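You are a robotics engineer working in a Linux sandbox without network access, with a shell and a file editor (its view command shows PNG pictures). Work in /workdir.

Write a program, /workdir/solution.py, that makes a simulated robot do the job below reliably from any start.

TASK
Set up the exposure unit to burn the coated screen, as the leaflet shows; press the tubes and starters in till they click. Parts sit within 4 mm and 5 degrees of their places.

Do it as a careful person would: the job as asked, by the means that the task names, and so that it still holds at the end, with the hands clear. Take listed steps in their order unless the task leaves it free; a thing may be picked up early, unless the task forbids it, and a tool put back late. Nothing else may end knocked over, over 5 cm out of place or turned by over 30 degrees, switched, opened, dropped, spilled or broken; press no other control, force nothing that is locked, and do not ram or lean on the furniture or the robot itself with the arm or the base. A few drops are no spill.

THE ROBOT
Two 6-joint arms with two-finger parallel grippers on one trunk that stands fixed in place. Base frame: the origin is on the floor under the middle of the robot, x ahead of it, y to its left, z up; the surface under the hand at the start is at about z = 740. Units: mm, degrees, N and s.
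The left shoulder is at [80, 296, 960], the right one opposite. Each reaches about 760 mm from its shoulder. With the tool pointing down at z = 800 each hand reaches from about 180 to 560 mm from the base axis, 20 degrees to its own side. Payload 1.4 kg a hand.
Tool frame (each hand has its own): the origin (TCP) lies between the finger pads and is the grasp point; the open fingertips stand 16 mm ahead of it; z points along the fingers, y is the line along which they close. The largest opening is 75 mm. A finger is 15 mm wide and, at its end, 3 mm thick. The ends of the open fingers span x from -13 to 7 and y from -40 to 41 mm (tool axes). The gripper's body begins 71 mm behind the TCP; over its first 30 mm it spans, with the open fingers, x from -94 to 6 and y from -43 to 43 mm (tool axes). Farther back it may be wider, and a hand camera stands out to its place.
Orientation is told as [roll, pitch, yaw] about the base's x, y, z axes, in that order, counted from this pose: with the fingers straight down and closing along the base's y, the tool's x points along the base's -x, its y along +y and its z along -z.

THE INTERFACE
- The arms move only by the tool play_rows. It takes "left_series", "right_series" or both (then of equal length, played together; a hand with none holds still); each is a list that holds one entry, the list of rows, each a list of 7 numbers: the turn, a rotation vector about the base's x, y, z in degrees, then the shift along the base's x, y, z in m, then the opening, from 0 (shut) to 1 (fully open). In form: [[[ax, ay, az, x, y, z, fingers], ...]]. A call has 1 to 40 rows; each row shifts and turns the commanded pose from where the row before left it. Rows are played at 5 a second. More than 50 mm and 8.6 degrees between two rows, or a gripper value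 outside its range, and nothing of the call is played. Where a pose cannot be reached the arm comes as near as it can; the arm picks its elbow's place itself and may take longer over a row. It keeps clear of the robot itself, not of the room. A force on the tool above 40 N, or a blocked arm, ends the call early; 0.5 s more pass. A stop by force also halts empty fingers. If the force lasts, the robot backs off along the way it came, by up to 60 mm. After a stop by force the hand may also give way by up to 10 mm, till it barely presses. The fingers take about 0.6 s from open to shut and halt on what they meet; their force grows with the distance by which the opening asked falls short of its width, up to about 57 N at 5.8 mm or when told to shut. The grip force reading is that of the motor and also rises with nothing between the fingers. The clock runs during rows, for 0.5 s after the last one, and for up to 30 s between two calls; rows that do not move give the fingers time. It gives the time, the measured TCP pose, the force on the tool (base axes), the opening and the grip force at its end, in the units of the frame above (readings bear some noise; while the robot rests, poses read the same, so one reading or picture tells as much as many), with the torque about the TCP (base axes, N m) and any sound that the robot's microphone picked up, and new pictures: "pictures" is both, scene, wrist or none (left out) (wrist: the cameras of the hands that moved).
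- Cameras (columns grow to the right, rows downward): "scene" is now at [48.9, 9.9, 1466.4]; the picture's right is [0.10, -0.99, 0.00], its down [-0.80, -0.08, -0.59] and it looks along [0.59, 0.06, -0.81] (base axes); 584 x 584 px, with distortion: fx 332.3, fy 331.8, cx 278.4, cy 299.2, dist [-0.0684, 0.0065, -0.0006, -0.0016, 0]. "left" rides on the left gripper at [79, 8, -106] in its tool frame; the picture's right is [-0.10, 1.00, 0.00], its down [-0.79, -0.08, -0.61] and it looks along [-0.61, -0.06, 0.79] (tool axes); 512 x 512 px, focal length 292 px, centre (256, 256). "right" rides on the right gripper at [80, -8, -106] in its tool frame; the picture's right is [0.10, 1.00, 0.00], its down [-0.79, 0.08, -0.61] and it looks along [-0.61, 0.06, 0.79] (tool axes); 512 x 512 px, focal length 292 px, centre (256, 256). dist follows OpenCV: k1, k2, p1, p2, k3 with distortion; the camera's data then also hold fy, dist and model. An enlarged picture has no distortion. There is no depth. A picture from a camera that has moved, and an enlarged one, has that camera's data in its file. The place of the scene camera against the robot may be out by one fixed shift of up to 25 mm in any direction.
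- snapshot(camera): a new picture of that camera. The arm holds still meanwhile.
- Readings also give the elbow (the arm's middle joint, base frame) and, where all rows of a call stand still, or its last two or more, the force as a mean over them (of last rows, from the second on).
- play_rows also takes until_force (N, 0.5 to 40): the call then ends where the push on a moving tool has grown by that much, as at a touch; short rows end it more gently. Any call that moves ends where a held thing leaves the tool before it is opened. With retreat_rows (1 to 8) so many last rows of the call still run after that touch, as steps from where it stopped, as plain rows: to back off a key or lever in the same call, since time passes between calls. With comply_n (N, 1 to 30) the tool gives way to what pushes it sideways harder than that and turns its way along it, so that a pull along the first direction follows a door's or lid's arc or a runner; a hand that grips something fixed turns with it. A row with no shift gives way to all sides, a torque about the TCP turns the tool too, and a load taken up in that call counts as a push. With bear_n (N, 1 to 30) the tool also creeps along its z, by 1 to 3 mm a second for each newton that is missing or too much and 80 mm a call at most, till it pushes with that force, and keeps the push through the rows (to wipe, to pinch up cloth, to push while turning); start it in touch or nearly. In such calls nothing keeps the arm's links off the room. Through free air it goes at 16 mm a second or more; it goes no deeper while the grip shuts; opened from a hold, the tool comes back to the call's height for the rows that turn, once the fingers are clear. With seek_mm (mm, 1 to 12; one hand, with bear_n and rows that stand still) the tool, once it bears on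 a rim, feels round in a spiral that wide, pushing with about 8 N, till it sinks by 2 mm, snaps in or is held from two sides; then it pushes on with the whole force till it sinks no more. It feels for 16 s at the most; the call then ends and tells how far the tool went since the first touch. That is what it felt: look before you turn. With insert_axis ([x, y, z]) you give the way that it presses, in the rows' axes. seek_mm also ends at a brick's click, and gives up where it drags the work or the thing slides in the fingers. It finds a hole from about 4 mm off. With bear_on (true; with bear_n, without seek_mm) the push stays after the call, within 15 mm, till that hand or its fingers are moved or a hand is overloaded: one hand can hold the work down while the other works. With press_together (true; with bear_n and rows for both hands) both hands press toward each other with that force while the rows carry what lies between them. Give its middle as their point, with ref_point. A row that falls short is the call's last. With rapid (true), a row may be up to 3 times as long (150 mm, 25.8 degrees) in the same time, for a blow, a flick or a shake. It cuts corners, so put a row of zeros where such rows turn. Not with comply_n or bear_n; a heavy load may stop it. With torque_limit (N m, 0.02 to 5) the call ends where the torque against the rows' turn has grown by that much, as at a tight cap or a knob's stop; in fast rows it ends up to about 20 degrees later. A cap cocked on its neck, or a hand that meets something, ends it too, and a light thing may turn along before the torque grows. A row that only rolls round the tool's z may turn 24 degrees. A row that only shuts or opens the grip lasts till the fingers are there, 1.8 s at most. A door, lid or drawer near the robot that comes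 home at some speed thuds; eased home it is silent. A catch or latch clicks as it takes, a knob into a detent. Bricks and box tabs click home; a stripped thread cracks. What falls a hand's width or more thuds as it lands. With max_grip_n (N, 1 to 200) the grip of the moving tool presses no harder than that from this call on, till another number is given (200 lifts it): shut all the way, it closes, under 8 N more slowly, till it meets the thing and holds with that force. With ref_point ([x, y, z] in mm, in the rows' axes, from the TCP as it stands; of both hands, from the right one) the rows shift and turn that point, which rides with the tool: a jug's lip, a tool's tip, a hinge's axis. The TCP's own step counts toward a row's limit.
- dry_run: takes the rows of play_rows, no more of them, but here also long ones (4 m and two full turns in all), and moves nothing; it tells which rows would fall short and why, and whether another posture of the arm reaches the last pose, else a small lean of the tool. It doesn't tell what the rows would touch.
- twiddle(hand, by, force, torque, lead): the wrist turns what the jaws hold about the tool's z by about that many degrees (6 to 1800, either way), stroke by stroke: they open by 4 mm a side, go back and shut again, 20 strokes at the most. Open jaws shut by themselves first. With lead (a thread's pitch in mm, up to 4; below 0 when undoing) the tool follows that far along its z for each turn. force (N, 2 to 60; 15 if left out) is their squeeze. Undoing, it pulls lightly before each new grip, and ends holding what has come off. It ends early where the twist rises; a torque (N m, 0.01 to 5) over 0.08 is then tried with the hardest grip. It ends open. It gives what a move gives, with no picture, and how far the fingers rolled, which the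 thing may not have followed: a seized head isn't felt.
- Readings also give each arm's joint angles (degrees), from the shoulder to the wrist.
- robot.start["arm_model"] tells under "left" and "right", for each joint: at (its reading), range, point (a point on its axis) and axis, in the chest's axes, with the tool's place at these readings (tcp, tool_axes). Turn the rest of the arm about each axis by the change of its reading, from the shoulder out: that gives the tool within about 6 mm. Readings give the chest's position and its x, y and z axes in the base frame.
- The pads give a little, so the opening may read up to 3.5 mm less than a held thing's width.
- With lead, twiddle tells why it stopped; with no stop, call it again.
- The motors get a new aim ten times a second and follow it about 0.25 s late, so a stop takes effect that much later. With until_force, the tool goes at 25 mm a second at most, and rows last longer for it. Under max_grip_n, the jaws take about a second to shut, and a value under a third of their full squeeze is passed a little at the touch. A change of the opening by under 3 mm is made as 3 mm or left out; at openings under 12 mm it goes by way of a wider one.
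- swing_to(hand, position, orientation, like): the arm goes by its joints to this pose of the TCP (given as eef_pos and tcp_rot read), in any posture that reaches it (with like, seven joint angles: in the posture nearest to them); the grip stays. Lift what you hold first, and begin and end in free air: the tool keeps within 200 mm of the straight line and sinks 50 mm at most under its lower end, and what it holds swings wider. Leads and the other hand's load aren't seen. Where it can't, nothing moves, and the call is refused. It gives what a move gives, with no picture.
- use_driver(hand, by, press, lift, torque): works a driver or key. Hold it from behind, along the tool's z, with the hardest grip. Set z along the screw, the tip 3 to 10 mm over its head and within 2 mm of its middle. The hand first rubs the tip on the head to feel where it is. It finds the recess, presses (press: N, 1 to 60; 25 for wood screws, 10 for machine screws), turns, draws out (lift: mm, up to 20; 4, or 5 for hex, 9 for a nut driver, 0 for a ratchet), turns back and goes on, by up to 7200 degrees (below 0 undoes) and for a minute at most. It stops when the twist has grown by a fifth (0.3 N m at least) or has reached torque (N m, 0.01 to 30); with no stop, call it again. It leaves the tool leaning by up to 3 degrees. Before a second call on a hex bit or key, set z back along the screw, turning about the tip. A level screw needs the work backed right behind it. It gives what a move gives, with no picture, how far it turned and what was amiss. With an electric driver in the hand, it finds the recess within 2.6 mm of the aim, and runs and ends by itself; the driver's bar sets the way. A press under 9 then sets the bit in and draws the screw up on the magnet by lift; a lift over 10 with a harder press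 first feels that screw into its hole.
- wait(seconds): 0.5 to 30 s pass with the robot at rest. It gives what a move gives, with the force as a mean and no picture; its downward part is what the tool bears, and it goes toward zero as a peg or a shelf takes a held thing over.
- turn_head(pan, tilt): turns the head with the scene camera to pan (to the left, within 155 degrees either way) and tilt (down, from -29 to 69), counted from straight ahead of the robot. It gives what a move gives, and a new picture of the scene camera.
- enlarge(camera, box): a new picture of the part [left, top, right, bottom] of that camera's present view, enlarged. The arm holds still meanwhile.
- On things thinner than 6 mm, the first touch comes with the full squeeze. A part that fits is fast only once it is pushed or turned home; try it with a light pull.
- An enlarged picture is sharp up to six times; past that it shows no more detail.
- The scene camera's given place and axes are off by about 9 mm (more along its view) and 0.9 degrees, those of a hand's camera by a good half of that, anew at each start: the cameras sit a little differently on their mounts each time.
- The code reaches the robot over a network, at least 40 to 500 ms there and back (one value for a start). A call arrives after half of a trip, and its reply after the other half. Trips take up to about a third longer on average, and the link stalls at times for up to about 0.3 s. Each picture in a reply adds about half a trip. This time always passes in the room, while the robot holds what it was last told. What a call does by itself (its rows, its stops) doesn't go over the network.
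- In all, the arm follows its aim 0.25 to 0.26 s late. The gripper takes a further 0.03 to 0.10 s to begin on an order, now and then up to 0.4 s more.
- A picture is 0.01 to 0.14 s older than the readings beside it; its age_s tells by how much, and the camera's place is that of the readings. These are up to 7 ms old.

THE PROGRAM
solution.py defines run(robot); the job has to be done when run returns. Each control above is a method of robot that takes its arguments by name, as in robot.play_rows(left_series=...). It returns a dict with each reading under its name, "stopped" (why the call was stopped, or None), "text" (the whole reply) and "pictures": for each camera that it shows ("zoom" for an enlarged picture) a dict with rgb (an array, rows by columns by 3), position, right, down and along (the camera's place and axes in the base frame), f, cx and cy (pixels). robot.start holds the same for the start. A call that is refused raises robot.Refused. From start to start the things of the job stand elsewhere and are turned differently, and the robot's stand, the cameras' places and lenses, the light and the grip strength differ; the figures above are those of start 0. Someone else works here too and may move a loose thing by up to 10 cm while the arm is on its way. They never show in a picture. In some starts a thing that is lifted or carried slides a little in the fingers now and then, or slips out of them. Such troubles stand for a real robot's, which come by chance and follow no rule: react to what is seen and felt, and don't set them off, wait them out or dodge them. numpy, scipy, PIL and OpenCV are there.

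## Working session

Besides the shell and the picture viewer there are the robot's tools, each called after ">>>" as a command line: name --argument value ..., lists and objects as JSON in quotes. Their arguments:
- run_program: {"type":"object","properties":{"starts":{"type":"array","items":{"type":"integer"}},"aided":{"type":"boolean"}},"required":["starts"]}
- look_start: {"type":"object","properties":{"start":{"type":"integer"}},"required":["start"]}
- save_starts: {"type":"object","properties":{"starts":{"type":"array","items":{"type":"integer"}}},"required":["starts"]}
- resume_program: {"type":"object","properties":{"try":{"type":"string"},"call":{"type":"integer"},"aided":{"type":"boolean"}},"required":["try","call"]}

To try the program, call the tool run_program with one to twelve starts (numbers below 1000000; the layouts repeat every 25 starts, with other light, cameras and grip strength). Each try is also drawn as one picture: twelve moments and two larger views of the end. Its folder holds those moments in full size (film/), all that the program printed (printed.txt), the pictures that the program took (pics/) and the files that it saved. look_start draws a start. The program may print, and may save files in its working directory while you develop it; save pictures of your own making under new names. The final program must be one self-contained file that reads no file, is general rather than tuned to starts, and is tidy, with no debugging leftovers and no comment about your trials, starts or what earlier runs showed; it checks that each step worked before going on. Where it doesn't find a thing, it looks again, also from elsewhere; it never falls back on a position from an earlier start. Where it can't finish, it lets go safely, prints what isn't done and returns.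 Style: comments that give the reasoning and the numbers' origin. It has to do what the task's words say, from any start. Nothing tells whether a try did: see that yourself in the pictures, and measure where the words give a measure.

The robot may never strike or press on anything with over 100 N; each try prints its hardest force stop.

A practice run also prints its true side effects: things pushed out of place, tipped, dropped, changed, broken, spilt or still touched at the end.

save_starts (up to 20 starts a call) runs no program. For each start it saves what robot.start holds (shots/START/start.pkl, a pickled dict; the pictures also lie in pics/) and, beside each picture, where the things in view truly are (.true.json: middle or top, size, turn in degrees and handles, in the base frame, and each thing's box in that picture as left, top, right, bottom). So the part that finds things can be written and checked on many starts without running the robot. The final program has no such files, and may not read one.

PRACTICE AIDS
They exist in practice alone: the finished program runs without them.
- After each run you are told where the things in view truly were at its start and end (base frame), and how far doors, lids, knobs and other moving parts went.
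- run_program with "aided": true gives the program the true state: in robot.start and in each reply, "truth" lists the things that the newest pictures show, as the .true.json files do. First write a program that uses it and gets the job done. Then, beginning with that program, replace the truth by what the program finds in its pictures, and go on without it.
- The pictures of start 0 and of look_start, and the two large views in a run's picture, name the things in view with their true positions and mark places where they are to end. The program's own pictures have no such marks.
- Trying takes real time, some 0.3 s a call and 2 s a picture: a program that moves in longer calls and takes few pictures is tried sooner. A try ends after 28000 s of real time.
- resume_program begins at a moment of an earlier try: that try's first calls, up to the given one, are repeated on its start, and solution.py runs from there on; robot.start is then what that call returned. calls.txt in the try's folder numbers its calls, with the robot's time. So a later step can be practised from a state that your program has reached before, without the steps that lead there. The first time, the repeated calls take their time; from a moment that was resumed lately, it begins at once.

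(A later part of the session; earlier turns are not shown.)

```bash
cd /workdir && cat src/10_geometry.py src/20_model.py src/30_shapes.py src/35_kinds.py
```

```text
import contextlib
import copy
import functools
import itertools

import cv2
import numpy as np
from numpy.lib.stride_tricks import sliding_window_view
from scipy.linalg import block_diag
from scipy.spatial import ConvexHull
from scipy.spatial.transform import Rotation

# ------------------------------------------------------------------------------------------------
# Geometry. Poses are 4 x 4 matrices (or stacks of them); units are mm and degrees.
# ------------------------------------------------------------------------------------------------

X, Y, Z = np.eye(3)
LEVEL_STEP = np.array([1, 1, 0, 0, 0, 1])  # the part of a step that keeps a thing on the table
inv = np.linalg.inv
norm = np.linalg.norm


def unit(v):
    return v / norm(v, axis=-1, keepdims=True)


def rot(vector):
    """The rotation matrix of a rotation vector."""
    flat = Rotation.from_rotvec(np.radians(vector).reshape(-1, 3))
    return flat.as_matrix().reshape(np.shape(vector)[:-1] + (3, 3))


def pose(R=np.eye(3), p=(0, 0, 0)):
    T = np.zeros(np.broadcast_shapes(np.shape(R)[:-2], np.shape(p)[:-1]) + (4, 4))
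    T[..., :3, :3], T[..., :3, 3], T[..., 3, 3] = R, p, 1
    return T


def shift(x=0, y=0, z=0):
    return pose(p=(x, y, z))


def turn(axis, degrees):
    return pose(rot(np.multiply.outer(degrees, axis)))


def apply(T, points):
    return np.asarray(points, float) @ T[..., :3, :3].swapaxes(-1, -2) + T[..., None, :3, 3]


def nudge(T, step):
    """T shifted by step[:3] and turned about its own origin by step[3:], both in the outer axes."""
    return pose(rot(step[..., 3:]) @ T[..., :3, :3], T[..., :3, 3] + step[..., :3])


def gap(A, B):
    """The step that nudges B into A."""
    R = A[..., :3, :3] @ B[..., :3, :3].swapaxes(-1, -2)
    angle = Rotation.from_matrix(R.reshape(-1, 3, 3)).as_rotvec(degrees=True).reshape(R.shape[:-1])
    return np.concatenate([A[..., :3, 3] - B[..., :3, 3], angle], -1)


def stride(step):
    """The length of a step as the robot limits its rows, to which 8.6 degrees are as much as 50 mm."""
    return max(norm(step[:3]), norm(step[3:]) * 50 / 8.6)


def heading(v):
    return np.degrees(np.arctan2(v[..., 1], v[..., 0]))


def angle_between(a, b):
    return np.degrees(np.arccos(np.clip((unit(a) * unit(b)).sum(-1), -1, 1)))


def spread(*sigma):
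    """A covariance matrix from standard deviations."""
    return np.diag(np.square(np.hstack(sigma), dtype=float))


def turned(cov, R):
    """The covariance of a step, told in other axes."""
    both = np.kron(np.eye(2), R)
    return both @ cov @ both.T


# ------------------------------------------------------------------------------------------------
# The arms' kinematics, with the lengths and ranges of the robot's arm model. The six angles are
# the turn of the shoulder, the pitch of upper arm, forearm and wrist, the hand's sideways lean
# and its roll; side is 1 for the left arm and -1 for the right.
# ------------------------------------------------------------------------------------------------

DOWN = turn(Y, 180)  # the tool at roll, pitch and yaw 0
UPPER_ARM, FOREARM, WRIST, HAND = 264., np.array([245., 0, 60]), 74., np.array([-44., 0, -166.3])
# The elbow is straight at -76 degrees. Near there it may flip, and friction reads as a huge force.
LOWEST, HIGHEST = np.array([[-148, -88, -63, -178, -88, -118], [148, 118, 75, -2, 88, 118]])


def shoulder(side):
    return np.array([60., 300 * side, 960])


def forward(side, angles):
    """The pose of the TCP."""
    a = np.moveaxis(np.asarray(angles, float), -1, 0)
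    return (shift(*shoulder(side)) @ turn(Z, a[0]) @ shift(x=20) @ turn(Y, a[1]) @ shift(z=UPPER_ARM)
            @ turn(Y, a[2]) @ shift(*FOREARM) @ turn(Y, a[3]) @ shift(z=-WRIST) @ turn(X, a[4])
            @ turn(Z, a[5]) @ shift(*HAND) @ DOWN)


def inverse(side, T):
    """The angles for a pose of the TCP, elbow up, and how many mm of reach are left to spare."""
    R = T[..., :3, :3] @ DOWN[:3, :3]
    w = T[..., :3, 3] - R @ HAND - shoulder(side)
    yaw = np.arctan2(w[..., 1], w[..., 0])
    c, s = np.cos(yaw)[..., None], np.sin(yaw)[..., None]
    out, across = c * R[..., 0, :] + s * R[..., 1, :], c * R[..., 1, :] - s * R[..., 0, :]
    pitch = np.arctan2(out[..., 2], R[..., 2, 2])
    lean, roll = -np.arcsin(np.clip(across[..., 2], -1, 1)), np.arctan2(across[..., 0], across[..., 1])
    x = np.hypot(w[..., 0], w[..., 1]) - 20 + WRIST * np.sin(pitch)
    z = w[..., 2] + WRIST * np.cos(pitch)
    a, b, d = UPPER_ARM, norm(FOREARM), np.hypot(x, z)
    upper = np.arctan2(x, z) - np.arccos(np.clip((a * a + d * d - b * b) / (2 * a * d), -1, 1))
    elbow = np.arccos(np.clip((d * d - a * a - b * b) / (2 * a * b), -1, 1)) - np.arctan2(FOREARM[0], FOREARM[2])
    return np.degrees(np.stack([yaw, upper, elbow, pitch - upper - elbow, lean, roll], -1)), a + b - d
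# ------------------------------------------------------------------------------------------------
# Models: things are built of convex solids, each of one material.
# ------------------------------------------------------------------------------------------------

# A material's usual colour in the pictures, the spread of its log brightness and how widely its hue
# varies (1 for paint, more for metal that mirrors what is around it). Only the differences across
# an edge are ever used, so the light and a camera's colour cast drop out. What lies behind a model
# is taken for the first one, the wood of the table. Anything may lie behind a finger, so it is
# given that same colour, which expects no particular step.
MATERIALS = {
    'wood': ((150, 122, 78), .35, 1), 'blue': ((62, 95, 122), .4, 1), 'black': ((42, 42, 42), .35, 1),
    'hole': ((20, 18, 16), .3, 1), 'white': ((185, 182, 170), .3, 1), 'floor': ((135, 132, 128), .45, 1),
    'yellow': ((205, 165, 35), .3, 1), 'purple': ((78, 55, 125), .35, 1), 'orange': ((190, 95, 38), .3, 1),
    'green': ((45, 115, 62), .3, 1), 'lamp': ((185, 178, 195), .3, 1), 'film': ((175, 175, 178), .3, 1),
    'beech': ((160, 125, 75), .35, 1), 'steel': ((85, 85, 85), .6, 1), 'mirror': ((82, 72, 55), .5, 3),
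    'cap': ((130, 118, 95), .6, 4), 'chrome': ((130, 135, 125), .7, 1),
    'cradle': ((105, 75, 45), .35, 1), 'finger': ((150, 122, 78), .4, 1),
    'board': ((160, 130, 80), .35, 1), 'room': ((110, 110, 105), 1, 6),
    'hand': ((48, 47, 46), .4, 1), 'clear': ((0, 0, 0), 1, 1)}
MATERIAL = {name: i for i, name in enumerate(MATERIALS)}


def block(x0, x1, y0, y1, z0, z1):
    return np.array([(x, y, z) for x in (x0, x1) for y in (y0, y1) for z in (z0, z1)], float)


def prism(axis, start, end, section):
    """A section of (across, z) points, drawn out along 'x' or 'y'."""
    return np.array([(a, u, z) if axis == 'x' else (u, a, z) for a in (start, end) for u, z in section], float)


def lathe(profile, x=0, y=0, sides=24):
    """A profile of (radius, z) points, spun about an upright axis through x, y."""
    a = np.arange(sides) * 2 * np.pi / sides
    return np.vstack([np.c_[x + r * np.cos(a), y + r * np.sin(a), np.full(sides, z)] for r, z in profile])


def mirrored(solids, *axes):
    """The solids together with their mirror images along the given axes."""
    for axis in axes:
        solids = solids + [(points * (1 - 2 * axis), *rest) for points, *rest in solids]
    return solids


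class Model:
    """Solids are (corner points, material) or (corner points, material, radius of the edges).

    'clear' solids are in the way but not seen; 'hand' solids hide things but are not looked for.
    """

    def __init__(self, solids):
        self.solids, edges, normals, rounding = [], [], [], []
        for points, material, *radius in solids:
            hull = ConvexHull(points)
            planes = hull.equations
            same = np.abs(planes[:, None] - planes[None]).max(2) < 1e-4
            self.solids.append((planes[np.unique(same.argmax(1))], MATERIAL[material], points))
            for i, (face, neighbours) in enumerate(zip(hull.simplices, hull.neighbors)):
                for k, j in enumerate(neighbours):
                    if i < j and not same[i, j] and material not in ('clear', 'hand'):
                        edges.append(points[np.delete(face, k)])
                        normals.append(planes[[i, j], :3])
                        rounding.append(sum(radius))
        self.edges, self.normals, self.rounding = np.array(edges), np.array(normals), np.array(rounding)
        self.boxes = np.array([(points.min(0), points.max(0)) for *_, points in self.solids])
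        self.centres, self.radii = self.boxes.mean(1), norm(self.boxes[:, 1] - self.boxes[:, 0], axis=1) / 2
        self.opaque = np.array([material != MATERIAL['clear'] for _, material, _ in self.solids])
        points = np.vstack([points for *_, points in self.solids])
        self.corners = points[ConvexHull(points).vertices]
        self.radius = norm(np.ptp(points, axis=0)) / 2


def cast(bodies, rays):
    """Depth, material and normal where unit rays from the origin first meet the (model, pose) bodies."""
    depth, material, normal = np.full(len(rays), np.inf), np.zeros(len(rays), int), np.zeros((len(rays), 3))
    for model, T in bodies:
        R = T[:3, :3]
        origin, directions = -R.T @ T[:3, 3], rays @ R
        centres = model.centres - origin
        near = (centres ** 2).sum(1)[:, None] - (centres @ directions.T) ** 2 < model.radii[:, None] ** 2
        for k in np.flatnonzero(near.any(1) & model.opaque):
            planes, stuff, _ = model.solids[k]
            i = np.flatnonzero(near[k])
            slope = directions[i] @ planes[:, :3].T
            t = -(planes[:, :3] @ origin + planes[:, 3]) / np.where(np.abs(slope) < 1e-9, 1e-9, slope)
            entries = np.where(slope <= -1e-9, t, -np.inf)
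            entry = entries.max(1)
            hit = (entry < np.where(slope > -1e-9, t, np.inf).min(1)) & (entry > 0) & (entry < depth[i])
            i = i[hit]
            depth[i], material[i], normal[i] = entry[hit], stuff, planes[entries.argmax(1)[hit], :3] @ R.T
    return depth, material, normal
# ------------------------------------------------------------------------------------------------
# The things of the job, with sizes measured in close pictures. Flat things have their origin in
# the middle of the underside and their back toward +y; round ones have it in their centre and
# their axis along z.
# ------------------------------------------------------------------------------------------------

TABLE = 740.
ROWS = (-45, 0, 45)  # y of the lamps in the case
TUBE_X, SOCKET_X = -24, 78


def corner_guides(x, y, length, thickness, bottom, top):
    """Four black angles around a rectangle of half sizes x and y, with a lead-in of 2 mm."""
    def section(inner):
        outer = inner + thickness
        return [(outer, bottom), (inner, bottom), (inner, top - 2), (inner + 2, top), (outer, top)]
    return mirrored([(prism('x', x + thickness - length, x + thickness, section(y)), 'black'),
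                     (prism('y', y + thickness - length, y + thickness, section(x)), 'black')], X, Y)


def shifted(solids, x=0, y=0):
    return [(points + (x, y, 0), *rest) for points, *rest in solids]


def case_solids():
    solids = [(block(-102, 102, -78, 78, 0, 8), 'floor'), (block(-30, 30, -88, -80, 56, 56.2), 'yellow')]
    solids += mirrored([(block(-114, 114, 78, 90, 0, 56), 'blue', 1.2)], Y)
    solids += mirrored([(block(102, 114, -78, 78, 0, 56), 'blue', 1.2)], X)
    solids += corner_guides(109, 85, 30, 5, 56, 65)
    clip = mirrored([(prism('x', 54, 62, [(11.2, 8), (8.2, 8), (8.2, 28.1), (10.7, 30), (11.2, 30)]), 'white')], Y)
    clip += [(block(54, 62, -8.2, 8.2, 8, 20), 'white'),
             (prism('y', -11, 11, [(69.5, 8), (75.5, 8), (75.5, 37.3), (71.5, 37.3), (69.5, 35.3)]), 'white')]
    socket = [(lathe([(15, 8), (15, 21)]), 'black'), (lathe([(11, 21), (11, 21.05)]), 'hole')]
    for y in ROWS:
        solids += shifted(mirrored(clip, X), TUBE_X, y) + shifted(socket, SOCKET_X, y)
    return solids


def glass_solids():
    tab_and_pin = [(block(83, 104.5, -4.8, 4.8, 4, 30), 'black', 1.5),
                   (lathe([(2.9, 4), (2.9, 23.3), (1.7, 24.5)], 35, 68, 16), 'mirror')]
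    return ([(block(-103, 103, -79, 79, 0, 4), 'clear')] + mirrored([(block(-108, 108, 79, 84, 0, 4), 'black')], Y)
            + mirrored([(block(103, 108, -79, 79, 0, 4), 'black')] + tab_and_pin, X)
            + shifted(corner_guides(75.9, 55.9, 16, 4, 4, 14), y=-2))


def film_solids():
    return ([(block(-60, 60, -63, 49, 0, .6), 'film'), (block(-55, 55, 49, 63, 0, 12.1), 'orange'),
             (lathe([(11.25, .6), (11.25, .65)], 0, 2), 'black')]
            + mirrored([(lathe([(3.7, 12.1), (3.7, 12.15)], 35, 56, 16), 'hole')], X))


def screen_solids():
    return ([(block(-59, 59, -39, 39, 0, 1.6), 'purple')] + mirrored([(block(-75, 75, 39, 55, 0, 20), 'beech', 1)], Y)
            + mirrored([(block(59, 75, -39, 39, 0, 20), 'beech', 1)], X))


def pad_solids():
    peg = [(lathe([(3.8, 23.7), (3.8, 38.8), (2.6, 40)], 37, 0, 16), 'mirror')]
    return [(block(-57.5, 57.5, -37.5, 37.5, 0, 19.4), 'black'), (block(-57.5, 57.5, -37.5, 37.5, 19.4, 23.7), 'beech', 1),
            (block(-6, 6, -25, 25, 23.7, 47), 'beech', 1.5)] + mirrored(peg, X)


def weight_solids():
    bore = [(lathe([(4.7, 18), (4.7, 18.06)], sides=16), 'hole')]
    return [(lathe([(18, -18), (18, 18)], sides=32), 'mirror')] + mirrored(bore, Z)


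def starter_solids():
    return [(lathe([(8.8, -18), (10.5, -16.6), (10.5, 6)]), 'white'), (lathe([(10.5, 6), (10.5, 12)]), 'green'),
            (lathe([(10.5, 12), (10.5, 17.3), (9.1, 18)]), 'white')]


def tube_solids():
    return [(lathe([(7.72, -59.3), (7.72, 59.3)]), 'lamp')] + mirrored([(lathe([(7.9, 59.3), (7.9, 68)]), 'cap')], Z)


def board_solids():
    return [(block(-150, 150, -170, 170, 0, 9), 'board')]


def lamp_board_solids():
    cradle = [(block(-4, 4, -12, 12, 9, 13), 'cradle')] + mirrored([(block(-4, 4, 9, 12, 13, 21), 'cradle')], Y)
    return board_solids() + [solid for x in (-115, -11) for y in (-142, -94, -46) for solid in shifted(cradle, x, y)]


def leaflet_solids():
    """The foot of the leaflet, which leans back, and the room that it takes up with its stand."""
    return [(prism('x', -215, 215, [(0, 0), (3, 0), (23, 100), (20, 100)]), 'white'),
            (prism('x', -215, 215, [(20, 100), (23, 100), (63, 300), (60, 300)]), 'hand'),
            (block(-220, 220, -5, 150, 0, 300), 'clear')]


# A finger as (z, x of its slanting back edge, thickness) in the tool's frame; its straight edge is at x = 6.5.
FINGER = np.array([(16, -7, 2.7), (8, -14, 4.3), (-2, -23, 5.9), (-14, -38, 8.7), (-28, -58, 14.8),
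                   (-42, -78, 23), (-55, -97, 31), (-71, -97, 31)])
TIP = FINGER[0, 0]


@functools.cache
def fingertips(width):
    """The outline of the fingers' last 44 mm as their own camera sees it."""
    rings = [[(6.5, width / 2, z), (6.5, width / 2 + thickness, z), (-7.1 - .84 * (TIP - z), width / 2 + thickness, z),
              (-7.1 - .84 * (TIP - z), width / 2 + .038 * (TIP - z), z)] for z, _, thickness in FINGER[:5]]
    model = Model(mirrored([(np.array(a + b), 'finger') for a, b in zip(rings, rings[1:])], Y))
    z, y = model.edges[..., 2], model.edges[:, :1, 1]
    joint = (z[:, 0] == z[:, 1]) & (z[:, 0] < TIP)
    inner_crease = (model.normals[..., 0] > .9).any(1) & (model.normals[..., 1] * np.sign(y) < -.9).any(1)
    keep = ~joint & ~inner_crease & (model.normals.prod(1).sum(1) < .9)
    model.edges, model.normals, model.rounding = model.edges[keep], model.normals[keep], model.rounding[keep]
    return model


@functools.cache
def hand_model(width):
    """The gripper, a little oversize, as something that hides other things."""
    rings = [block(back - 1, 7, width / 2 - .3, width / 2 + thickness + .7, z + .7, z) for z, back, thickness in FINGER]
    fingers = [(np.vstack(rings[a:b + 1]), 'hand') for a, b in ((0, 2), (2, 3), (3, 4), (4, 7))]
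    return Model(mirrored(fingers, Y) + [(block(-96, 12, -48, 48, -170, -66), 'hand')])


@functools.cache
def hand_points(width):
    """Points that stand for the gripper, its camera and the wrist, and the room that each needs."""
    points = []
    for z in (16, 12, 8, 3, -2, -8, -14, -21, -28, -42, -55):
        back, thickness = (np.interp(-z, -FINGER[:, 0], FINGER[:, k]) for k in (1, 2))
        points += [(x, side * (width / 2 + y), z) for x in np.linspace(6.5, back, min(7, int(3 - back / 7)))
                   for y in (0, thickness) for side in (1, -1)]
    points += [(x, y, z) for x in (6, -44, -94) for y in (-43, -15, 15, 43) for z in (-71, -101)]
    points += [(x, y, z) for x, z in ((89, -98), (69, -114), (105, -119), (40, -110)) for y in (-21, 0, 21)]
    room = .02 * norm(np.array(points) - (0, 0, TIP), axis=1)  # the hand may lean a degree more than is known
    return np.array(points + [(-44, 0, -120), (-44, 0, -166)], float), np.r_[room, 36, 45]
# ------------------------------------------------------------------------------------------------
# Kinds of things: how each may lie, which turns leave it as it was, and how it can be gripped.
# ------------------------------------------------------------------------------------------------

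def grips(points, up, closing, width, depths, leans=range(-70, 71, 10), cost=0.):
    """Grips as (pose of the tool on the thing, width, cost).

    The fingers close along `closing`, either way round, and may lean about that line, for there
    their pads stay flat on the thing. The tips pass a point by one of the depths; the first point
    and the first depth are the best.
    """
    found = []
    for (i, point), (j, depth), lean, y in itertools.product(enumerate(points), enumerate(depths), leans,
                                                             (closing, -closing)):
        z = rot(y * lean) @ -up
        found.append((pose(np.c_[np.cross(y, z), y, z], point + z * (depth - TIP)), width, cost + .5 * (i > 0) + .5 * j))
    return found


class Kind:
    """rests are (pose on level ground at the origin, the range of yaws that look different)."""

    def __init__(self, name, solids, rests, alike=(np.eye(4),), ways=(), entry=0., squeeze=57, clicks=False):
        self.name, self.model, self.rests, self.alike = name, Model(solids), rests, np.array(alike)
        self.entry = entry  # how far above its seat it first meets what guides it in
        self.squeeze, self.clicks, self.round = squeeze, clicks, len(alike) > 2
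        self.grips, self.widths, self.costs = (np.array([way[k] for way in ways]) for k in range(3))
        low, high = self.model.corners.min(0), self.model.corners.max(0)
        axes = [np.linspace(a, b, int((b - a) / 22) + 2) for a, b in zip(low, high)]
        self.filling = np.stack(np.meshgrid(*axes), -1).reshape(-1, 3)  # points all through its box
        self.core = (low + high) / 2 + np.r_[[(0, 0, 0)], .6 * (self.model.corners - (low + high) / 2)]  # and well inside it


def yawed(rests, step, tilts=(np.eye(4),)):
    """The rests, tilted in these ways and turned in steps of about so many degrees."""
    return np.concatenate([turn(Z, np.linspace(0, span, int(np.ceil(span / step)) or 1, endpoint=False))
                           @ tilt @ rest for rest, span in rests for tilt in tilts])


LEVEL, LYING, FLIPPED = np.eye(4), turn(Y, 90), turn(Y, 180)
HALF_TURN, SPINS = turn(Z, [0, 180]), turn(Z, np.arange(0, 360, 15))
AROUND = range(-130, 131, 5)  # leans from the axis of a round thing, from over its top to beyond its side

CASE = Kind('case', case_solids(), [(LEVEL, 360)],
            ways=[way for wall, across in ((108, X), (-108, X), (84, Y), (-84, Y))
                  for way in grips([wall * across + 46 * Z], Z, across, 12, (10,))])
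DECK = Model([(block(-200, 170, -470, 470, 600, 900), 'clear')]  # the robot's own stand, with the room that it keeps
             + mirrored([(lathe([(80, 900), (80, 1100)], 60, 300), 'clear')], Y))
WALL, LAUNDRY = (Model([(block(0, 1000, 0, y, TABLE, TABLE + z), 'clear')]) for y, z in ((300, 800), (-300, 65)))
LEAFLET = Kind('leaflet', leaflet_solids(), [(turn(Z, -120), 60)])  # it faces the robot
BOARD, LAMP_BOARD = Kind('board', board_solids(), []), Kind('lamp board', lamp_board_solids(), [])
TUBE = Kind('tube', tube_solids(), [(shift(z=8) @ LYING, 180)], np.r_[SPINS, SPINS @ FLIPPED],
            grips([(0, 0, 0), (0, 0, -25), (0, 0, 25)], X, Y, 16, (5.5, 3.5))[::2], entry=17.3, squeeze=30, clicks=True)
STARTER = Kind('starter', starter_solids(), [(shift(z=18), 0), (shift(z=10.5) @ LYING, 360), (shift(z=18) @ FLIPPED, 0)],
               SPINS, grips([(0, 0, 8), (0, 0, 2)], Z, Y, 21, (8, 5), AROUND)[::2]
               + grips([(0, 0, 0)], X, Z, 36, (5,), (0,), cost=2), entry=9, squeeze=40, clicks=True)
GLASS = Kind('glass', glass_solids(), [(LEVEL, 360)], entry=9,
             ways=[way for x in (-93.7, 93.7) for way in grips([(x, 0, 19)], Z, X, 21.5, (12, 9))
                   + grips([(x, 0, 19)], Z, Y, 9.6, (12, 9), cost=1)])
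FILM = Kind('film', film_solids(), [(LEVEL, 360)], entry=20.5, squeeze=25,
            ways=grips([(x, 56, 7) for x in (0, -20, 20, -40, 40)], Z, Y, 14, (4, 1, -2)))
SCREEN = Kind('screen', screen_solids(), [(LEVEL, 180)], HALF_TURN, entry=10,
              ways=grips([(0, 47, 12), (-20, 47, 12), (20, 47, 12)], Z, Y, 16, (7, 4))
              + grips([(67, 0, 12), (67, -18, 12), (67, 18, 12)], Z, X, 16, (7, 4), cost=.5))
PAD = Kind('pad', pad_solids(), [(LEVEL, 180)], HALF_TURN, entry=18.4,
           ways=grips([(0, 0, 37)], Z, X, 12, (9, 6)) + grips([(0, 0, 37)], Z, Y, 50, (9, 6), cost=.5)
           + [way for closing in rot(np.outer(range(0, 180, 30), Z)) @ X
              for way in grips([(37, 0, 34)], Z, closing, 7.6, (6,), cost=4)])
WEIGHT = Kind('weight', weight_solids(), [(shift(z=18), 0), (shift(z=18) @ LYING, 180)], np.r_[SPINS, SPINS @ FLIPPED],
              grips([(0, 0, 3)], Z, Y, 36, (13, 9), range(-90, 91, 5))[::2], entry=16.3)
PARTS = {GLASS: 1, FILM: 1, SCREEN: 1, PAD: 1, TUBE: 3, STARTER: 3, WEIGHT: 2}  # large ones first

# The leaflet's steps: what goes in, on what, and where on that.
STEPS = ([(TUBE, CASE, shift(TUBE_X, y, 28) @ LYING) for y in ROWS]
         + [(STARTER, CASE, shift(SOCKET_X, y, 30)) for y in ROWS]
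         + [(GLASS, CASE, shift(z=56)), (FILM, GLASS, shift(0, 12, 4)), (SCREEN, GLASS, shift(0, -2, 4.6)),
            (PAD, SCREEN, shift(z=1.6))] + [(WEIGHT, PAD, shift(x, 0, 41.7)) for x in (-37, 37)])


def displacement(kind, A, B, axes=(1, 1, 1)):
    """How far, along these axes, the corners of a thing at A are from where they would be at B."""
    corners = kind.model.corners * (Z if kind.round else 1)  # of a round thing, only the axis
    return norm((apply(A @ kind.alike, corners) - apply(B, corners)) * axes, axis=-1).max(1).min()
```

```bash
cd /workdir && cat src/40_vision.py src/50_finding.py
```

```text
# ------------------------------------------------------------------------------------------------
# Vision: a model's pose in a camera's frame is found by laying its edges on those of the picture.
# ------------------------------------------------------------------------------------------------

def tone(rgb):
    """Log brightness, log red over green and log green over blue; 12 levels calm the dark pixels."""
    return np.log(np.asarray(rgb, np.float32) + 12) @ np.float32([[1 / 3, 1, 0], [1 / 3, -1, 1], [1 / 3, 0, -1]])


# For each pair of materials: the step of tone that their edge should show, in units of its spread.
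# Where that is under 1.3 the step may have either sign, and any change of brightness will do.
_TONES = tone([colour for colour, _, _ in MATERIALS.values()])
_VARIANCES = np.square([(brightness, .07 * hue, .1 * hue) for _, brightness, hue in MATERIALS.values()])
STEP_SPREAD = np.sqrt(_VARIANCES[:, None] + _VARIANCES[None])
STEP = (_TONES[:, None] - _TONES[None]) / STEP_SPREAD
CONTRAST = norm(STEP, axis=2)
SIGNED = CONTRAST > 1.3
DIRECTIONS = 24  # into which edges are sorted for the coarse search


def sorted_direction(normals):
    return np.round(heading(normals) * DIRECTIONS / 360).astype(int) % DIRECTIONS


class View:
    """A picture without distortion. `given` is the camera's pose as the robot tells it."""

    def __init__(self, picture):
        self.rgb, self.f, self.size = picture['rgb'], picture['f'], np.array(picture['rgb'].shape[1::-1])
        self.centre = np.array([picture['cx'], picture['cy']]) - .5  # pixels' middles at whole numbers
        if 'dist' in picture:
            lens, ideal = (np.array([[self.f, 0, self.centre[0]], [0, fy, self.centre[1]], [0, 0, 1]])
                           for fy in (picture['fy'], self.f))
            self.rgb = cv2.undistort(self.rgb, lens, np.array(picture['dist'], float), None, ideal)
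        self.smooth = cv2.GaussianBlur(self.rgb.astype(np.float32), (0, 0), .8)
        u, _, v = np.linalg.svd(np.c_[picture['right'], picture['down'], picture['along']])
        self.given = pose(u @ v, picture['position'])
        self.maps = {}

    def pixel(self, points):
        return self.centre + self.f * points[..., :2] / np.maximum(points[..., 2:], 1)

    def ray(self, pixels):
        return unit(np.c_[(pixels - self.centre) / self.f, np.ones(len(pixels))])

    def linearise(self, M, points):
        """The pixels of a model's points at pose M, and how they move as M is nudged."""
        arms = points @ M[:3, :3].T
        seen = arms + M[:3, 3]
        moves = np.concatenate([np.broadcast_to(np.eye(3), (len(points), 3, 3)),
                                np.radians(1) * np.cross(np.eye(3), arms[:, None])], 1)
        slopes = (moves[..., :2] - moves[..., 2:] * (seen[:, :2] / seen[:, 2:])[:, None]) / seen[:, 2, None, None]
        return self.pixel(seen), self.f * slopes.transpose(0, 2, 1)

    def samples(self, model, M, others, spacing):
        """Points on the model's visible edges, some pixels apart, with what lies on either side."""
        eye = inv(M)[:3, 3]
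        facing = np.einsum('ekj,ej->ek', model.normals, eye - model.edges[:, 0]) > 0
        crease = facing.all(1) & (model.normals.prod(1).sum(1) < .75)  # a gentler one does not show
        ends = apply(M, model.edges)
        edge = np.flatnonzero(((facing.sum(1) == 1) | crease) & (ends[..., 2].max(1) > 25))
        lengths = np.minimum(norm(np.diff(self.pixel(ends[edge]), axis=1)[:, 0], axis=1), 1500) / spacing
        counts = np.diff(np.floor(np.r_[0, np.cumsum(lengths)] + .5)).astype(int)
        edge = np.repeat(edge, counts)
        part = (np.arange(len(edge)) - np.repeat(np.cumsum(counts) - counts, counts) + .5) / np.repeat(counts, counts)
        along = model.edges[edge, 1] - model.edges[edge, 0]
        points = model.edges[edge, 0] + along * part[:, None]
        seen = apply(M, points)
        pixels = self.pixel(seen)
        bodies = [(model, M), *others]
        keep = np.flatnonzero((seen[:, 2] > 25) & (pixels > 3).all(1) & (pixels < self.size - 4).all(1))
        keep = keep[cast(bodies, unit(seen[keep]))[0] > norm(seen[keep], axis=1) - .5]
        edge, along, points, pixels = edge[keep], along[keep], points[keep], pixels[keep]
        normals = unit(self.pixel(apply(M, points + .1 * unit(along))) - pixels + 1e-12)[:, ::-1] * (-1, 1)
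        rays = self.ray(np.vstack([pixels + 1.5 * normals, pixels - 1.5 * normals]))
        depth, stuff, faces = cast(bodies, rays)
        outward = rays @ self.given[:3, :3].T
        ground = self.given[:2, 3] + outward[:, :2] * (TABLE - self.given[2, 3]) / np.minimum(outward[:, 2:], -1e-6)
        stuff[np.isinf(depth) & (np.abs(ground - (600, 0)) > (400, 750)).any(1)] = MATERIAL['room']
        # Bare metal looks brown where it mirrors the table, and grey where it mirrors the room.
        rising = (rays - 2 * faces * (rays * faces).sum(1, keepdims=True)) @ self.given[2, :3] > -.1
        for brown, grey in (('mirror', 'steel'), ('cap', 'chrome')):
            stuff[(stuff == MATERIAL[brown]) & rising] = MATERIAL[grey]
        stuff, faces = stuff.reshape(2, -1), faces.reshape(2, -1, 3)
        keep = (stuff[0] != stuff[1]) | (faces.prod(0).sum(1) < .75)
        # A rounded edge shows a little inside the sharp one, and as a crease it is blurred.
        both, radius = model.normals[edge].sum(1), model.rounding[edge]
        outward = unit(np.cross(along, eye - points))
        outward *= np.sign((outward * both).sum(1, keepdims=True))
        points = points + radius[:, None] * (np.where(crease[edge, None], unit(both), outward) - both)
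        weights = np.clip(CONTRAST[stuff[0], stuff[1]] / 3, .2, 1) * np.where(crease[edge] & (radius > 0), .5, 1)
        # Long edges of one direction must not outvote the few that fix a tube's place along itself.
        direction = sorted_direction(normals) % (DIRECTIONS // 2)
        weights *= np.minimum(1, .2 * keep.sum() / np.bincount(direction, keep)[direction].clip(1))
        normals = normals * np.where(stuff[0] < stuff[1], -1, 1)[:, None]
        return points[keep], normals[keep], np.sort(stuff, 0)[::-1, keep], weights[keep]

    def peaks(self, pixels, normals, pairs, reach):
        """How well the picture's edges along each normal suit the pair of materials, and where they lie."""
        steps = np.arange(-reach - 3, reach + 4)
        lines = pixels[:, None] + steps[:, None] * normals[:, None]
        sideways = normals[:, None, ::-1] * (1.5, -1.5)
        colours = sum(cv2.remap(self.smooth, np.float32(lines + k * sideways), None, cv2.INTER_LINEAR,
                                borderMode=cv2.BORDER_REPLICATE) for k in (-1, 0, 1)) / 3
        slopes = norm(colours[:, 2:] - colours[:, :-2], axis=2)
        before, slope, after = slopes[:, 1:-3], slopes[:, 2:-2], slopes[:, 3:-1]
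        peak = (slope >= before) & (slope > after)
        places = steps[3:-3] + peak * .5 * (before - after) / np.minimum(before - 2 * slope + after, -1e-6)
        strength = np.tanh(slope / (colours[:, 3:-3].mean(2) + 25) / .16)  # a step of a sixth is a clear edge
        tones, pairs = tone(colours), tuple(pairs)
        step = (tones[:, 5:-1] - tones[:, 1:-5]) / STEP_SPREAD[pairs][:, None]
        alike = (step * STEP[pairs][:, None]).sum(2) / (norm(step, axis=2) * CONTRAST[pairs][:, None] + 1e-6)
        return peak * strength * np.where(SIGNED[pairs][:, None], np.clip((alike - .15) / .5, 0, 1), 1), places

    def response(self, scale, first, second, direction):
        """A shrunk map, 0 to 1, of the edges between two materials that run in one direction."""
        key = scale, first, second, direction
        if scale not in self.maps:
            tones = tone(cv2.resize(self.smooth, None, fx=1 / scale, fy=1 / scale, interpolation=cv2.INTER_AREA))
            self.maps[scale] = [cv2.Sobel(tones, -1, dx, 1 - dx) / 4 for dx in (1, 0)]
        pair = first, second
        if key[:3] not in self.maps:
            # Full marks go to 0.4 of the expected step, or to a change of brightness by a quarter.
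            gauge = STEP[pair] / STEP_SPREAD[pair] / CONTRAST[pair] ** 2 / .4 if SIGNED[pair] else X / .25
            self.maps[key[:3]] = [slope @ np.float32(gauge) for slope in self.maps[scale]]
        if key not in self.maps:
            dx, dy = self.maps[key[:3]]
            c, s = np.float32([f(direction * 2 * np.pi / DIRECTIONS) for f in (np.cos, np.sin)])
            across = dx * c + dy * s
            sharp = np.clip((across if SIGNED[pair] else np.abs(across)) - 1.2 * np.abs(dy * c - dx * s), 0, 1)
            self.maps[key] = .3 * sharp + .7 * cv2.blur(cv2.dilate(sharp, np.ones((3, 3), np.uint8)), (3, 3))
        return self.maps[key]


class Fit:
    """A pose M in the camera's frame; score is the share of the model's edges that the picture bears out.

    info and pull are the normal equations of the picture alone, for a step from M.
    """

    def __init__(self, M, score=0., count=0, info=None, pull=None):
        self.M, self.score, self.count, self.info, self.pull = M, score, count, info, pull


def search(view, model, M, root, others, tries=120):
    """Likely poses around M, best first; root @ root.T is the covariance of M.

    Shapes of the outline are drawn at random, and each is slid over the picture as a whole.
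    """
    points, normals, pairs, weights = view.samples(model, M, others, 6)
    if len(points) < 12:
        return
    few = np.linspace(0, len(points) - 1, min(len(points), 220)).astype(int)
    points, normals, pairs, weights = points[few], normals[few], pairs[:, few], np.float32(weights[few])
    slopes = view.linearise(M, points)[1] @ root
    slide = slopes.mean(0)
    cov = slide @ slide.T + np.eye(2) / 2
    gain = slide.T @ inv(cov)
    reshape = np.eye(6) - gain @ slide
    bend = np.sqrt((np.einsum('ni,nij->nj', normals, slopes @ reshape) ** 2).sum(1).mean())
    span = 2.7 * np.sqrt(cov.diagonal().max())
    scale = int(np.clip(np.ceil(max(span / 30, bend / 2.5)), 2, 6))
    r = int(min(span / scale + 1, 45))
    keys, which = np.unique(np.c_[pairs.T, sorted_direction(normals)], axis=0, return_inverse=True)
    maps = np.stack([view.response(scale, *key) for key in keys])
    border, last = 2 * r + 1, np.array(maps.shape[:0:-1])
    padded = np.pad(maps, ((0, 0), (border, border), (border, border)), constant_values=.25)
    windows = sliding_window_view(padded, (border, border), axis=(1, 2))
    slides = np.stack(np.meshgrid(*[np.arange(-r, r + 1) * scale] * 2), -1)
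    unlikely = np.einsum('abi,ij,abj->ab', slides, inv(cov), slides)
    random, found = np.random.default_rng(0), []
    tries = int(np.clip(tries * (bend / scale / 2) ** 2, 4, tries))
    for k in range(tries * 3 // 2):
        z = reshape @ random.normal(size=6)
        z = 1.2 * z * (k > 0) if k < tries else found[k % 3][1] + .4 * z  # the last third polish the best
        pixels = view.pixel(apply(nudge(M, root @ z), points))
        cells = np.clip(np.round((pixels + .5) / scale - .5).astype(int), -r - 1, last + r) + r + 1
        scores = np.tensordot(weights / weights.sum(), windows[which.ravel(), cells[:, 1], cells[:, 0]], 1)
        scores = scores - .006 * (unlikely + z @ z)
        best = np.unravel_index(scores.argmax(), scores.shape)
        found.append((scores[best], z, gain @ slides[best], pixels + slides[best]))
        found.sort(key=lambda entry: -entry[0])
    given = []
    for _, z, extra, pixels in found:
        if all(np.abs(pixels - other).max() > 3 * scale for other in given):
            given.append(pixels)
            z = z + extra
            for _ in range(2):
                now, slopes = view.linearise(nudge(M, root @ z), points)
                A = (slopes @ root).reshape(-1, 6)
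                z = z + np.linalg.solve(A.T @ A + np.eye(6) * len(points) * .05, A.T @ (pixels - now).ravel())
            yield nudge(M, root @ z), scale


def refine(view, model, M, expected, root, others, reaches, spacing=5):
    """Pull the model's edges onto the picture's, looking so many pixels to either side."""
    for reach in reaches:
        points, normals, pairs, weights = view.samples(model, M, others, spacing)
        if len(points) < 12:
            return Fit(M)
        start, rows = view.pixel(apply(M, points)), np.arange(len(points))
        strengths, places = view.peaks(start, normals, pairs, reach)
        for tolerance in np.geomspace(reach / 1.6, max(reach / 5, .7), 5):
            pixels, slopes = view.linearise(M, points)
            slopes = np.einsum('ni,nij->nj', normals, slopes)
            misses = places - ((pixels - start) * normals).sum(1)[:, None]
            likely = strengths * np.exp(-.5 * (misses / tolerance) ** 2)
            best = likely.argmax(1)
            trusted = slopes * (likely[rows, best] * weights / (2 * tolerance) ** 2)[:, None]
            info = trusted.T @ slopes
            pull = trusted.T @ misses[rows, best] + info @ gap(M, expected)
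            M = nudge(expected, root @ np.linalg.solve(root.T @ info @ root + np.eye(6), root.T @ pull))
    score = (strengths * np.exp(-.5 * (misses / 1.2) ** 2)).max(1) @ weights / weights.sum()
    return Fit(M, score, len(points), info, pull - info @ gap(M, expected))


def locate(view, model, expected, cov, others=(), starts=3):
    """The best fit of a model that is expected at a pose with that covariance."""
    root = np.linalg.cholesky(cov + 1e-6 * np.eye(6))
    fits = [refine(view, model, M, expected, root, others, (2 * scale + 1, 4), 7)
            for _, (M, scale) in zip(range(starts), search(view, model, expected, root, others))]
    best = max(fits, key=lambda fit: fit.score, default=Fit(expected))
    return refine(view, model, best.M, expected, root, others, (4, 3))
# ------------------------------------------------------------------------------------------------
# Finding things anywhere on the table, in a picture that is redrawn as if taken straight down.
# ------------------------------------------------------------------------------------------------

STRAIGHT_DOWN = np.c_[-Y, -X, -Z]  # the axes of the redrawn picture


def overhead(views, camera, region):
    """One view, at 1 mm a pixel, of the region (x0, x1, y0, y1) from views taken at one true camera pose.

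    The first view is the whole picture; the others are enlargements, each with its own exposure.
    """
    x0, x1, y0, y1 = region
    eye = camera[:3, 3]
    f, size = eye[2] - TABLE, (int(y1 - y0), int(x1 - x0))
    centre = np.array([y1 - eye[1], x1 - eye[0]])
    to_rays = camera[:3, :3].T @ STRAIGHT_DOWN @ np.array([[1, 0, -centre[0]], [0, 1, -centre[1]], [0, 0, f]])
    total, shares, whole = 0, 0, None
    for view in views:
        warp = np.array([[view.f, 0, view.centre[0]], [0, view.f, view.centre[1]], [0, 0, 1]]) @ to_rays
        feather = np.float32(np.outer(*(np.hanning(n) for n in view.size[::-1])))
        rgb, share = (cv2.warpPerspective(image, warp, size, flags=cv2.INTER_LINEAR | cv2.WARP_INVERSE_MAP)
                      for image in (np.float32(view.rgb), feather))
        if whole is None:
            whole, share = rgb, share * 1e-4
        elif share.max() > .01:
            rgb *= whole[share > .01].mean(0) / rgb[share > .01].mean(0)
        total, shares = total + rgb * share[..., None], shares + share[..., None]
    rgb = np.uint8(np.clip(total / np.maximum(shares, 1e-12), 0, 255))
    right, down, along, position = (views[0].given @ inv(camera) @ pose(STRAIGHT_DOWN, eye))[:3].T
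    return View(dict(rgb=rgb, f=f, cx=centre[0] + .5, cy=centre[1] + .5, position=position, right=right, down=down, along=along))


def scan(top, model, rests):
    """The likeliest poses of a model in an overhead view's frame; rests are its poses at x = y = 0.

    Seen straight down, a thing that slides over the table keeps its outline, but for the way its
    upright sides show. So one outline serves for a patch of some 350 mm.
    """
    scale = int(np.clip(model.radius / 15, 2, 6))  # larger things leave more slack between two yaws
    to_camera, found = inv(pose(STRAIGHT_DOWN, (0, 0, TABLE + top.f))), []
    patches = np.ceil(top.size / 350).astype(int)
    half = (top.size / patches / scale / 2).astype(int) + 1
    for index in np.ndindex(*patches):
        middle = (np.array(index) + .5) * top.size / patches
        best, which = np.zeros(2 * half[::-1], np.float32), np.zeros(2 * half[::-1], int)
        for k, rest in enumerate(rests):
            M = to_camera @ rest
            M[:2, 3] = (middle - top.centre) * M[2, 3] / top.f
            points, normals, pairs, weights = top.samples(model, M, (), 2 * scale)
            corners = np.round((top.pixel(apply(M, points)) + .5) / scale - .5).astype(int) - half
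            scores = np.zeros_like(best)
            for corner, pair, direction, weight in zip(corners, pairs.T, sorted_direction(normals), weights):
                edges = top.response(scale, *pair, direction)
                (left, up), (right, down) = np.maximum(corner, 0), np.minimum(corner + 2 * half, edges.shape[::-1])
                scores[up - corner[1]:down - corner[1], left - corner[0]:right - corner[0]] += \
                    edges[up:down, left:right] * np.float32(weight / weights.sum())
            which[scores > best] = k
            best = np.maximum(best, scores)
        peaks = np.argwhere((best >= cv2.dilate(best, np.ones((9, 9), np.uint8))) & (best > .2))
        for row, column in peaks:
            M = to_camera @ rests[which[row, column]]
            M[:2, 3] = (middle + (np.array([column, row]) - half) * scale - top.centre) * M[2, 3] / top.f
            found.append((best[row, column], M))
    top.maps.clear()
    return [M for _, M in sorted(found, key=lambda entry: -entry[0])]


def grained_boards(top, covered):
    """The left and right board in an overhead view's frame. Their grain runs across the table's."""
    brightness = cv2.GaussianBlur(np.ascontiguousarray(tone(top.rgb)[..., 0]), (0, 0), 1.2)
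    grain = np.float32(cv2.medianBlur(np.uint8(np.clip(np.abs(cv2.Sobel(brightness, -1, 1, 0)) * 1500, 0, 255)), 7))
    level = 2.5 * np.percentile(grain, 25) + 1  # a quarter of the view is surely bare table
    grain = cv2.resize(np.where(covered, 0, np.clip(grain / level - 1, -1, 1)).astype(np.float32), None,
                       fx=.5, fy=.5, interpolation=cv2.INTER_AREA)
    height = top.f - 9
    yaws = np.arange(-12, 12.1, 1)
    u, v = np.meshgrid(*[np.arange(-120, 121) * 2 * height / top.f] * 2)
    scores = []
    for c, s in zip(np.cos(np.radians(yaws)), np.sin(np.radians(yaws))):
        # A board is 300 by 340 mm; with their blur and shadow its sides seem 11 mm farther out.
        outside = np.maximum(np.abs(c * u - s * v) - 161, np.abs(s * u + c * v) - 171)
        scores.append(cv2.filter2D(grain, -1, np.float32(-np.sign(outside) * (np.abs(outside) < 25)),
                                   borderType=cv2.BORDER_CONSTANT))
    scores, boards = np.array(scores), []
    for _ in range(2):
        k, row, column = np.unravel_index(scores.argmax(), scores.shape)
        scores[:, :, max(column - 150, 0):column + 150] = 0
        middle = (2 * np.array([column, row]) + .5 - top.centre) * height / top.f
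        boards.append(pose(STRAIGHT_DOWN.T, (*middle, height)) @ turn(Z, yaws[k] - 90) @ shift(z=-9))
    return sorted(boards, key=lambda M: M[0, 3])
```

```bash
cd /workdir && cat src/60_robot.py
```

```text
# ------------------------------------------------------------------------------------------------
# The robot. Its readings and its cameras' places are off by millimetres and degrees, so one Kalman
# filter holds these errors together with the poses of all things, and every picture corrects both.
# ------------------------------------------------------------------------------------------------

class Belief:
    def __init__(self):
        self.x, self.P = np.zeros(0), np.zeros((0, 0))

    def add(self, cov):
        """New unknowns; gives their slots in the state."""
        self.x, self.P = np.r_[self.x, np.zeros(len(cov))], block_diag(self.P, cov)
        return np.arange(len(self.x) - len(cov), len(self.x))

    def fade(self, slots, keep, cov):
        """Keep that share of some unknowns and add fresh doubt to them."""
        self.x[slots] *= keep
        self.P[slots] *= keep
        self.P[:, slots] *= keep
        self.P[np.ix_(slots, slots)] += cov

    def expect(self, measure):
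        """The pose that measure(state) should have, and its slopes along all unknowns."""
        poses = measure(self.x + .01 * np.eye(len(self.x) + 1, len(self.x), -1))
        return poses[0], gap(poses[1:], poses[0]).T / .01

    def surprise(self, slopes, noise, info, pull):
        """The square of how many standard deviations a measured pose would move what is expected."""
        cov = slopes @ self.P @ slopes.T + noise
        weights = np.linalg.solve(np.eye(6) + info @ cov, pull)
        return weights @ cov @ weights

    def learn(self, slopes, noise, info, pull):
        """Take in a measured pose that comes as normal equations, which may be singular."""
        gain = self.P @ slopes.T @ inv(np.eye(6) + info @ (slopes @ self.P @ slopes.T + noise))
        self.x = self.x + gain @ pull
        self.P = self.P - gain @ info @ slopes @ self.P
        self.P = (self.P + self.P.T) / 2


class Thing:
    """Something that lies on the table, or rides on a carrier: an arm or another thing."""

    def __init__(self, belief, kind):
        self.belief, self.kind, self.model, self.slots = belief, kind, kind.model, belief.add(np.eye(6))
        self.carrier, self.base, self.lost, self.lifted, self.clicked = None, None, True, False, False

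    def put(self, T, cov, carrier=None):
        frame = carrier.pose() if carrier else np.eye(4)
        self.carrier, self.base, self.lost = carrier, inv(frame) @ T, False
        self.belief.fade(self.slots, 0, np.zeros((6, 6)))
        self.doubt(cov)

    def known(self):
        return not self.lost and (not isinstance(self.carrier, Thing) or self.carrier.known())

    def imagined(self, T):
        """A stand-in that lies at T, for planning ahead."""
        twin = copy.copy(self)
        twin.carrier, twin.base = None, nudge(T, -self.belief.x[self.slots])
        return twin

    def doubt(self, cov):
        cov = self.unspun(cov)
        self.belief.fade(self.slots, 1, turned(cov, self.carrier.pose()[:3, :3].T) if self.carrier else cov)

    def unspun(self, cov):
        """A covariance without the spin of a round thing, which no picture can tell."""
        axis = self.pose()[:3, 2] * self.kind.round
        keep = block_diag(np.eye(3), np.eye(3) - np.outer(axis, axis))
        return keep @ cov @ keep

    def freedom(self):
        """How it may have moved unnoticed: pushed over the table, slid in the fingers, or within its seat."""
        if self.carrier is None:
            return spread(10, 10, 3, 3, 3, 8) if self.kind in PARTS else spread(10, 10, 0, 0, 0, 4)
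        return self.unspun(spread(4, 4, 4, 7, 7, 7)) if isinstance(self.carrier, Arm) else spread(1, 1, .1, .1, .1, .7)

    def pose(self, x=None):
        x = self.belief.x if x is None else x
        local = nudge(self.base, x[..., self.slots])
        return self.carrier.pose(x) @ local if self.carrier else local


class Eye:
    """A camera. correction(state) carries its given pose into its true one."""

    def __init__(self, robot, belief, name):
        self.robot, self.belief, self.name = robot, belief, name
        self.lens = robot.start['pictures'][name]

    def camera(self, view=None):
        """Its true pose, or that of a view made of what it sees now."""
        return self.correction(self.belief.x) @ (view or self).given

    def picture(self, points, margin=0.):
        """A view that is enlarged, up to four times, on the points and so many mm around them."""
        lens, size = self.lens, len(self.lens['rgb'])
        seen = apply(inv(self.camera()), points)
        depth = np.maximum(seen[:, 2:], 30)
        flat = np.clip(seen[:, :2] / depth, -1.2, 1.2)
        k1, k2 = lens.get('dist', (0, 0))[:2]
        squared = (flat ** 2).sum(1, keepdims=True)
        pixels = (lens['cx'], lens['cy']) + lens['f'] * flat * (1 + k1 * squared + k2 * squared ** 2)
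        low, high = (pixels - margin * lens['f'] / depth).min(0), (pixels + margin * lens['f'] / depth).max(0)
        low, high = np.clip([low, high], 0, size)
        least = max(size / 8, 56 * lens['f'] / depth.mean())  # no pixel finer than the models are true, 0.2 mm
        half = min(max((high - low).max() / 2, least), size / 2)
        if half > .45 * size:
            return View(self.robot.snapshot(camera=self.name)['pictures'][self.name])
        middle = np.clip((low + high) / 2, half, size - half)
        box = np.r_[middle - half, middle + half].tolist()
        return View(self.robot.enlarge(camera=self.name, box=box)['pictures']['zoom'])


class Head(Eye):
    def __init__(self, robot, belief):
        super().__init__(robot, belief, 'scene')
        self.given = View(self.lens).given
        self.offset = belief.add(spread(12, 12, 12))  # the one fixed shift of up to 25 mm
        self.mount = belief.add(spread(5, 5, 8, .6, .6, .6))

    def correction(self, x):
        mount = nudge(np.eye(4), x[..., self.mount])
        return pose(p=x[..., self.offset]) @ self.given @ mount @ inv(self.given)

    def face(self, pan, tilt):
        view = View(self.robot.turn_head(pan=float(pan), tilt=float(tilt))['pictures']['scene'])
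        self.given = view.given
        return view


class Arm(Eye):
    """An arm with its gripper and camera. It is told true poses, and works out what to command.

    The readings are off mainly by a fixed angle in each joint, the most in the wrist, in such a
    way that the TCP is about right in the middle of the arm's own half of the table. What that
    leaves unexplained is the play: about 1 mm and 0.3 degrees that change as the arm moves on.
    """
    PLAY = spread(1.2, 1.2, 1.2, .35, .35, .35)
    STIFFNESS = np.array([80, 80, 80, 10, 10, 10])  # N m per radian: force readings over the joints' lag

    def __init__(self, robot, belief, name):
        super().__init__(robot, belief, name)
        self.side = 1 if name == 'left' else -1
        self.middle = inverse(self.side, shift(420, 250 * self.side, 800) @ DOWN)[0]
        self.zeros = belief.add(spread(1, 1, 1.3, 2.7, 1.7, 2.4))
        self.offset = belief.add(spread(4, 4, 4))
        self.mount = belief.add(spread(3.5, 3.5, 5, .35, .35, .35))
        self.play = belief.add(self.PLAY)
        self.reading = self.command = self.read(robot.start)
        self.seat = inv(self.reading) @ View(self.lens).given  # of the camera on the tool
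        self.lag = np.zeros(6)  # of the joints behind their command, in free air
        self.opening, self.held = 75., None
        self.note(robot.start)

    def read(self, reply):
        R = Rotation.from_euler('xyz', reply[self.name + '_tcp_rot'], degrees=True).as_matrix()
        return pose(R @ DOWN[:3, :3], reply[self.name + '_eef_pos'])

    def note(self, reply):
        """Take over the readings of a reply; the play is new after some 150 mm or 40 degrees."""
        before, self.reading = self.reading, self.read(reply)
        step = gap(self.reading, before)
        keep = np.exp(-(1 + norm(step[:3])) / 150 - norm(step[3:]) / 40)
        self.belief.fade(self.play, keep, (1 - keep ** 2) * self.PLAY)
        self.angles, self.given = inverse(self.side, self.reading)[0], self.reading @ self.seat
        self.width, self.force = reply[self.name + '_width'], np.array(reply[self.name + '_force'])
        if self.held and self.held.kind.clicks and 'snap' in reply['text'].partition('heard:')[2]:
            self.held.clicked = True

    def drift(self, x):
        """The shift that goes with the joints' errors."""
        erring = forward(self.side, self.middle + x[..., self.zeros])
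        return x[..., self.offset] + x[..., self.play[:3]] + forward(self.side, self.middle)[:3, 3] - erring[..., :3, 3]

    def pose(self, x=None, angles=None):
        """The tool's true pose, now or at other readings of the joints."""
        x = self.belief.x if x is None else x
        T = forward(self.side, (self.angles if angles is None else angles) + x[..., self.zeros])
        return nudge(T, np.concatenate([self.drift(x), x[..., self.play[3:]]], -1))

    def angles_for(self, T):
        """What the joints read when the tool truly is at T, and the reach to spare there."""
        x = self.belief.x
        angles, spare = inverse(self.side, nudge(T, -np.r_[self.drift(x), x[self.play[3:]]]))
        return angles - x[self.zeros], spare

    def correction(self, x):
        return self.pose(x) @ self.seat @ nudge(np.eye(4), x[..., self.mount]) @ inv(self.given)

    def send(self, commands, speed=45, rest=0, **options):
        """Move the command through these poses, so many mm a row, and stay for some rows."""
        rows = []
        for command in commands:
            step, self.command = gap(command, self.command), command
            count = int(stride(step) / speed) + 1
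            rows += [np.r_[step[3:] / count, step[:3] / count / 1000, self.opening / 75].tolist()] * count
        rows += [[0.] * 6 + [self.opening / 75]] * rest
        for i in range(0, len(rows), 40):
            reply = self.robot.play_rows(**{self.name + '_series': [rows[i:i + 40]]}, **options)
            self.note(reply)
            if reply['stopped']:
                self.command = self.reading  # as the robot does after a stop
            elif commands and 'out of reach' in reply['text']:
                self.send([], rest=2)  # the robot has cut the command short, and the arm now shows where
                self.command = self.aim(self.angles)
                raise Trouble(f'the {self.name} arm fell short')
            if self.held and self.width < 3:
                self.held.lost, self.held = True, None
                raise Trouble(f'something has slipped out of the {self.name} hand')
            if reply['stopped']:
                raise Blocked(f'the {self.name} arm was stopped')

    def aim(self, angles):
        """The command for these readings of the joints; it leads by what they lagged before."""
        return forward(self.side, np.clip(angles + self.lag, LOWEST + 1, HIGHEST - 1))

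    def follow(self, angles, speed=45, free=True):
        self.send(list(self.aim(angles)), speed)
        if free:
            lag = inverse(self.side, self.command)[0] - self.angles
            if np.abs(lag * self.STIFFNESS).max() > np.degrees(7):  # the heaviest part takes 4 N m at full reach
                raise Blocked(f'the {self.name} arm is held up')
            self.lag = lag

    def move(self, T, speed=20, free=True):
        self.follow([self.angles_for(T)[0]], speed, free)

    def bearing(self, T, force):
        """The command to bear straight down at T: each soft joint is to go on by the angle that gives its torque."""
        angles = self.angles_for(T)[0]
        levers = gap(forward(self.side, angles + .01 * np.eye(6)), forward(self.side, angles))[:, 2] / np.radians(10)
        return self.aim(angles - np.degrees(levers * force / self.STIFFNESS))

    def push(self, T, force):
        """Bear down at T, in single rapid rows; this may end as Blocked.

        The command leads by 4 to 10 mm for each newton. The robot takes three rows without headway,
        or a lead of 120 mm, for a blocked arm; it then eases off, but has pressed for half a second.
        """
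        lead = stride(gap(self.bearing(T, 20), self.bearing(T, 0))) / 20
        if force * lead > 105:
            self.send([self.bearing(T, 105 / lead)], 149, rapid=True)
        self.send([self.bearing(T, min(force, 245 / lead))], 149, rapid=True)

    def open(self, width):
        """The fingers need 0.6 s for their whole way and may start 0.5 s late."""
        if abs(min(width, 75) - self.opening) >= 3:
            self.opening = float(min(width, 75))
            self.send([], rest=3)

    def shut(self, squeeze):
        self.opening = 0.
        self.send([], rest=6, max_grip_n=squeeze)


class Trouble(Exception):
    """A step has gone wrong in a way that a fresh look and another try may mend."""


class Blocked(Trouble):
    """An arm has met something that does not give way."""
```

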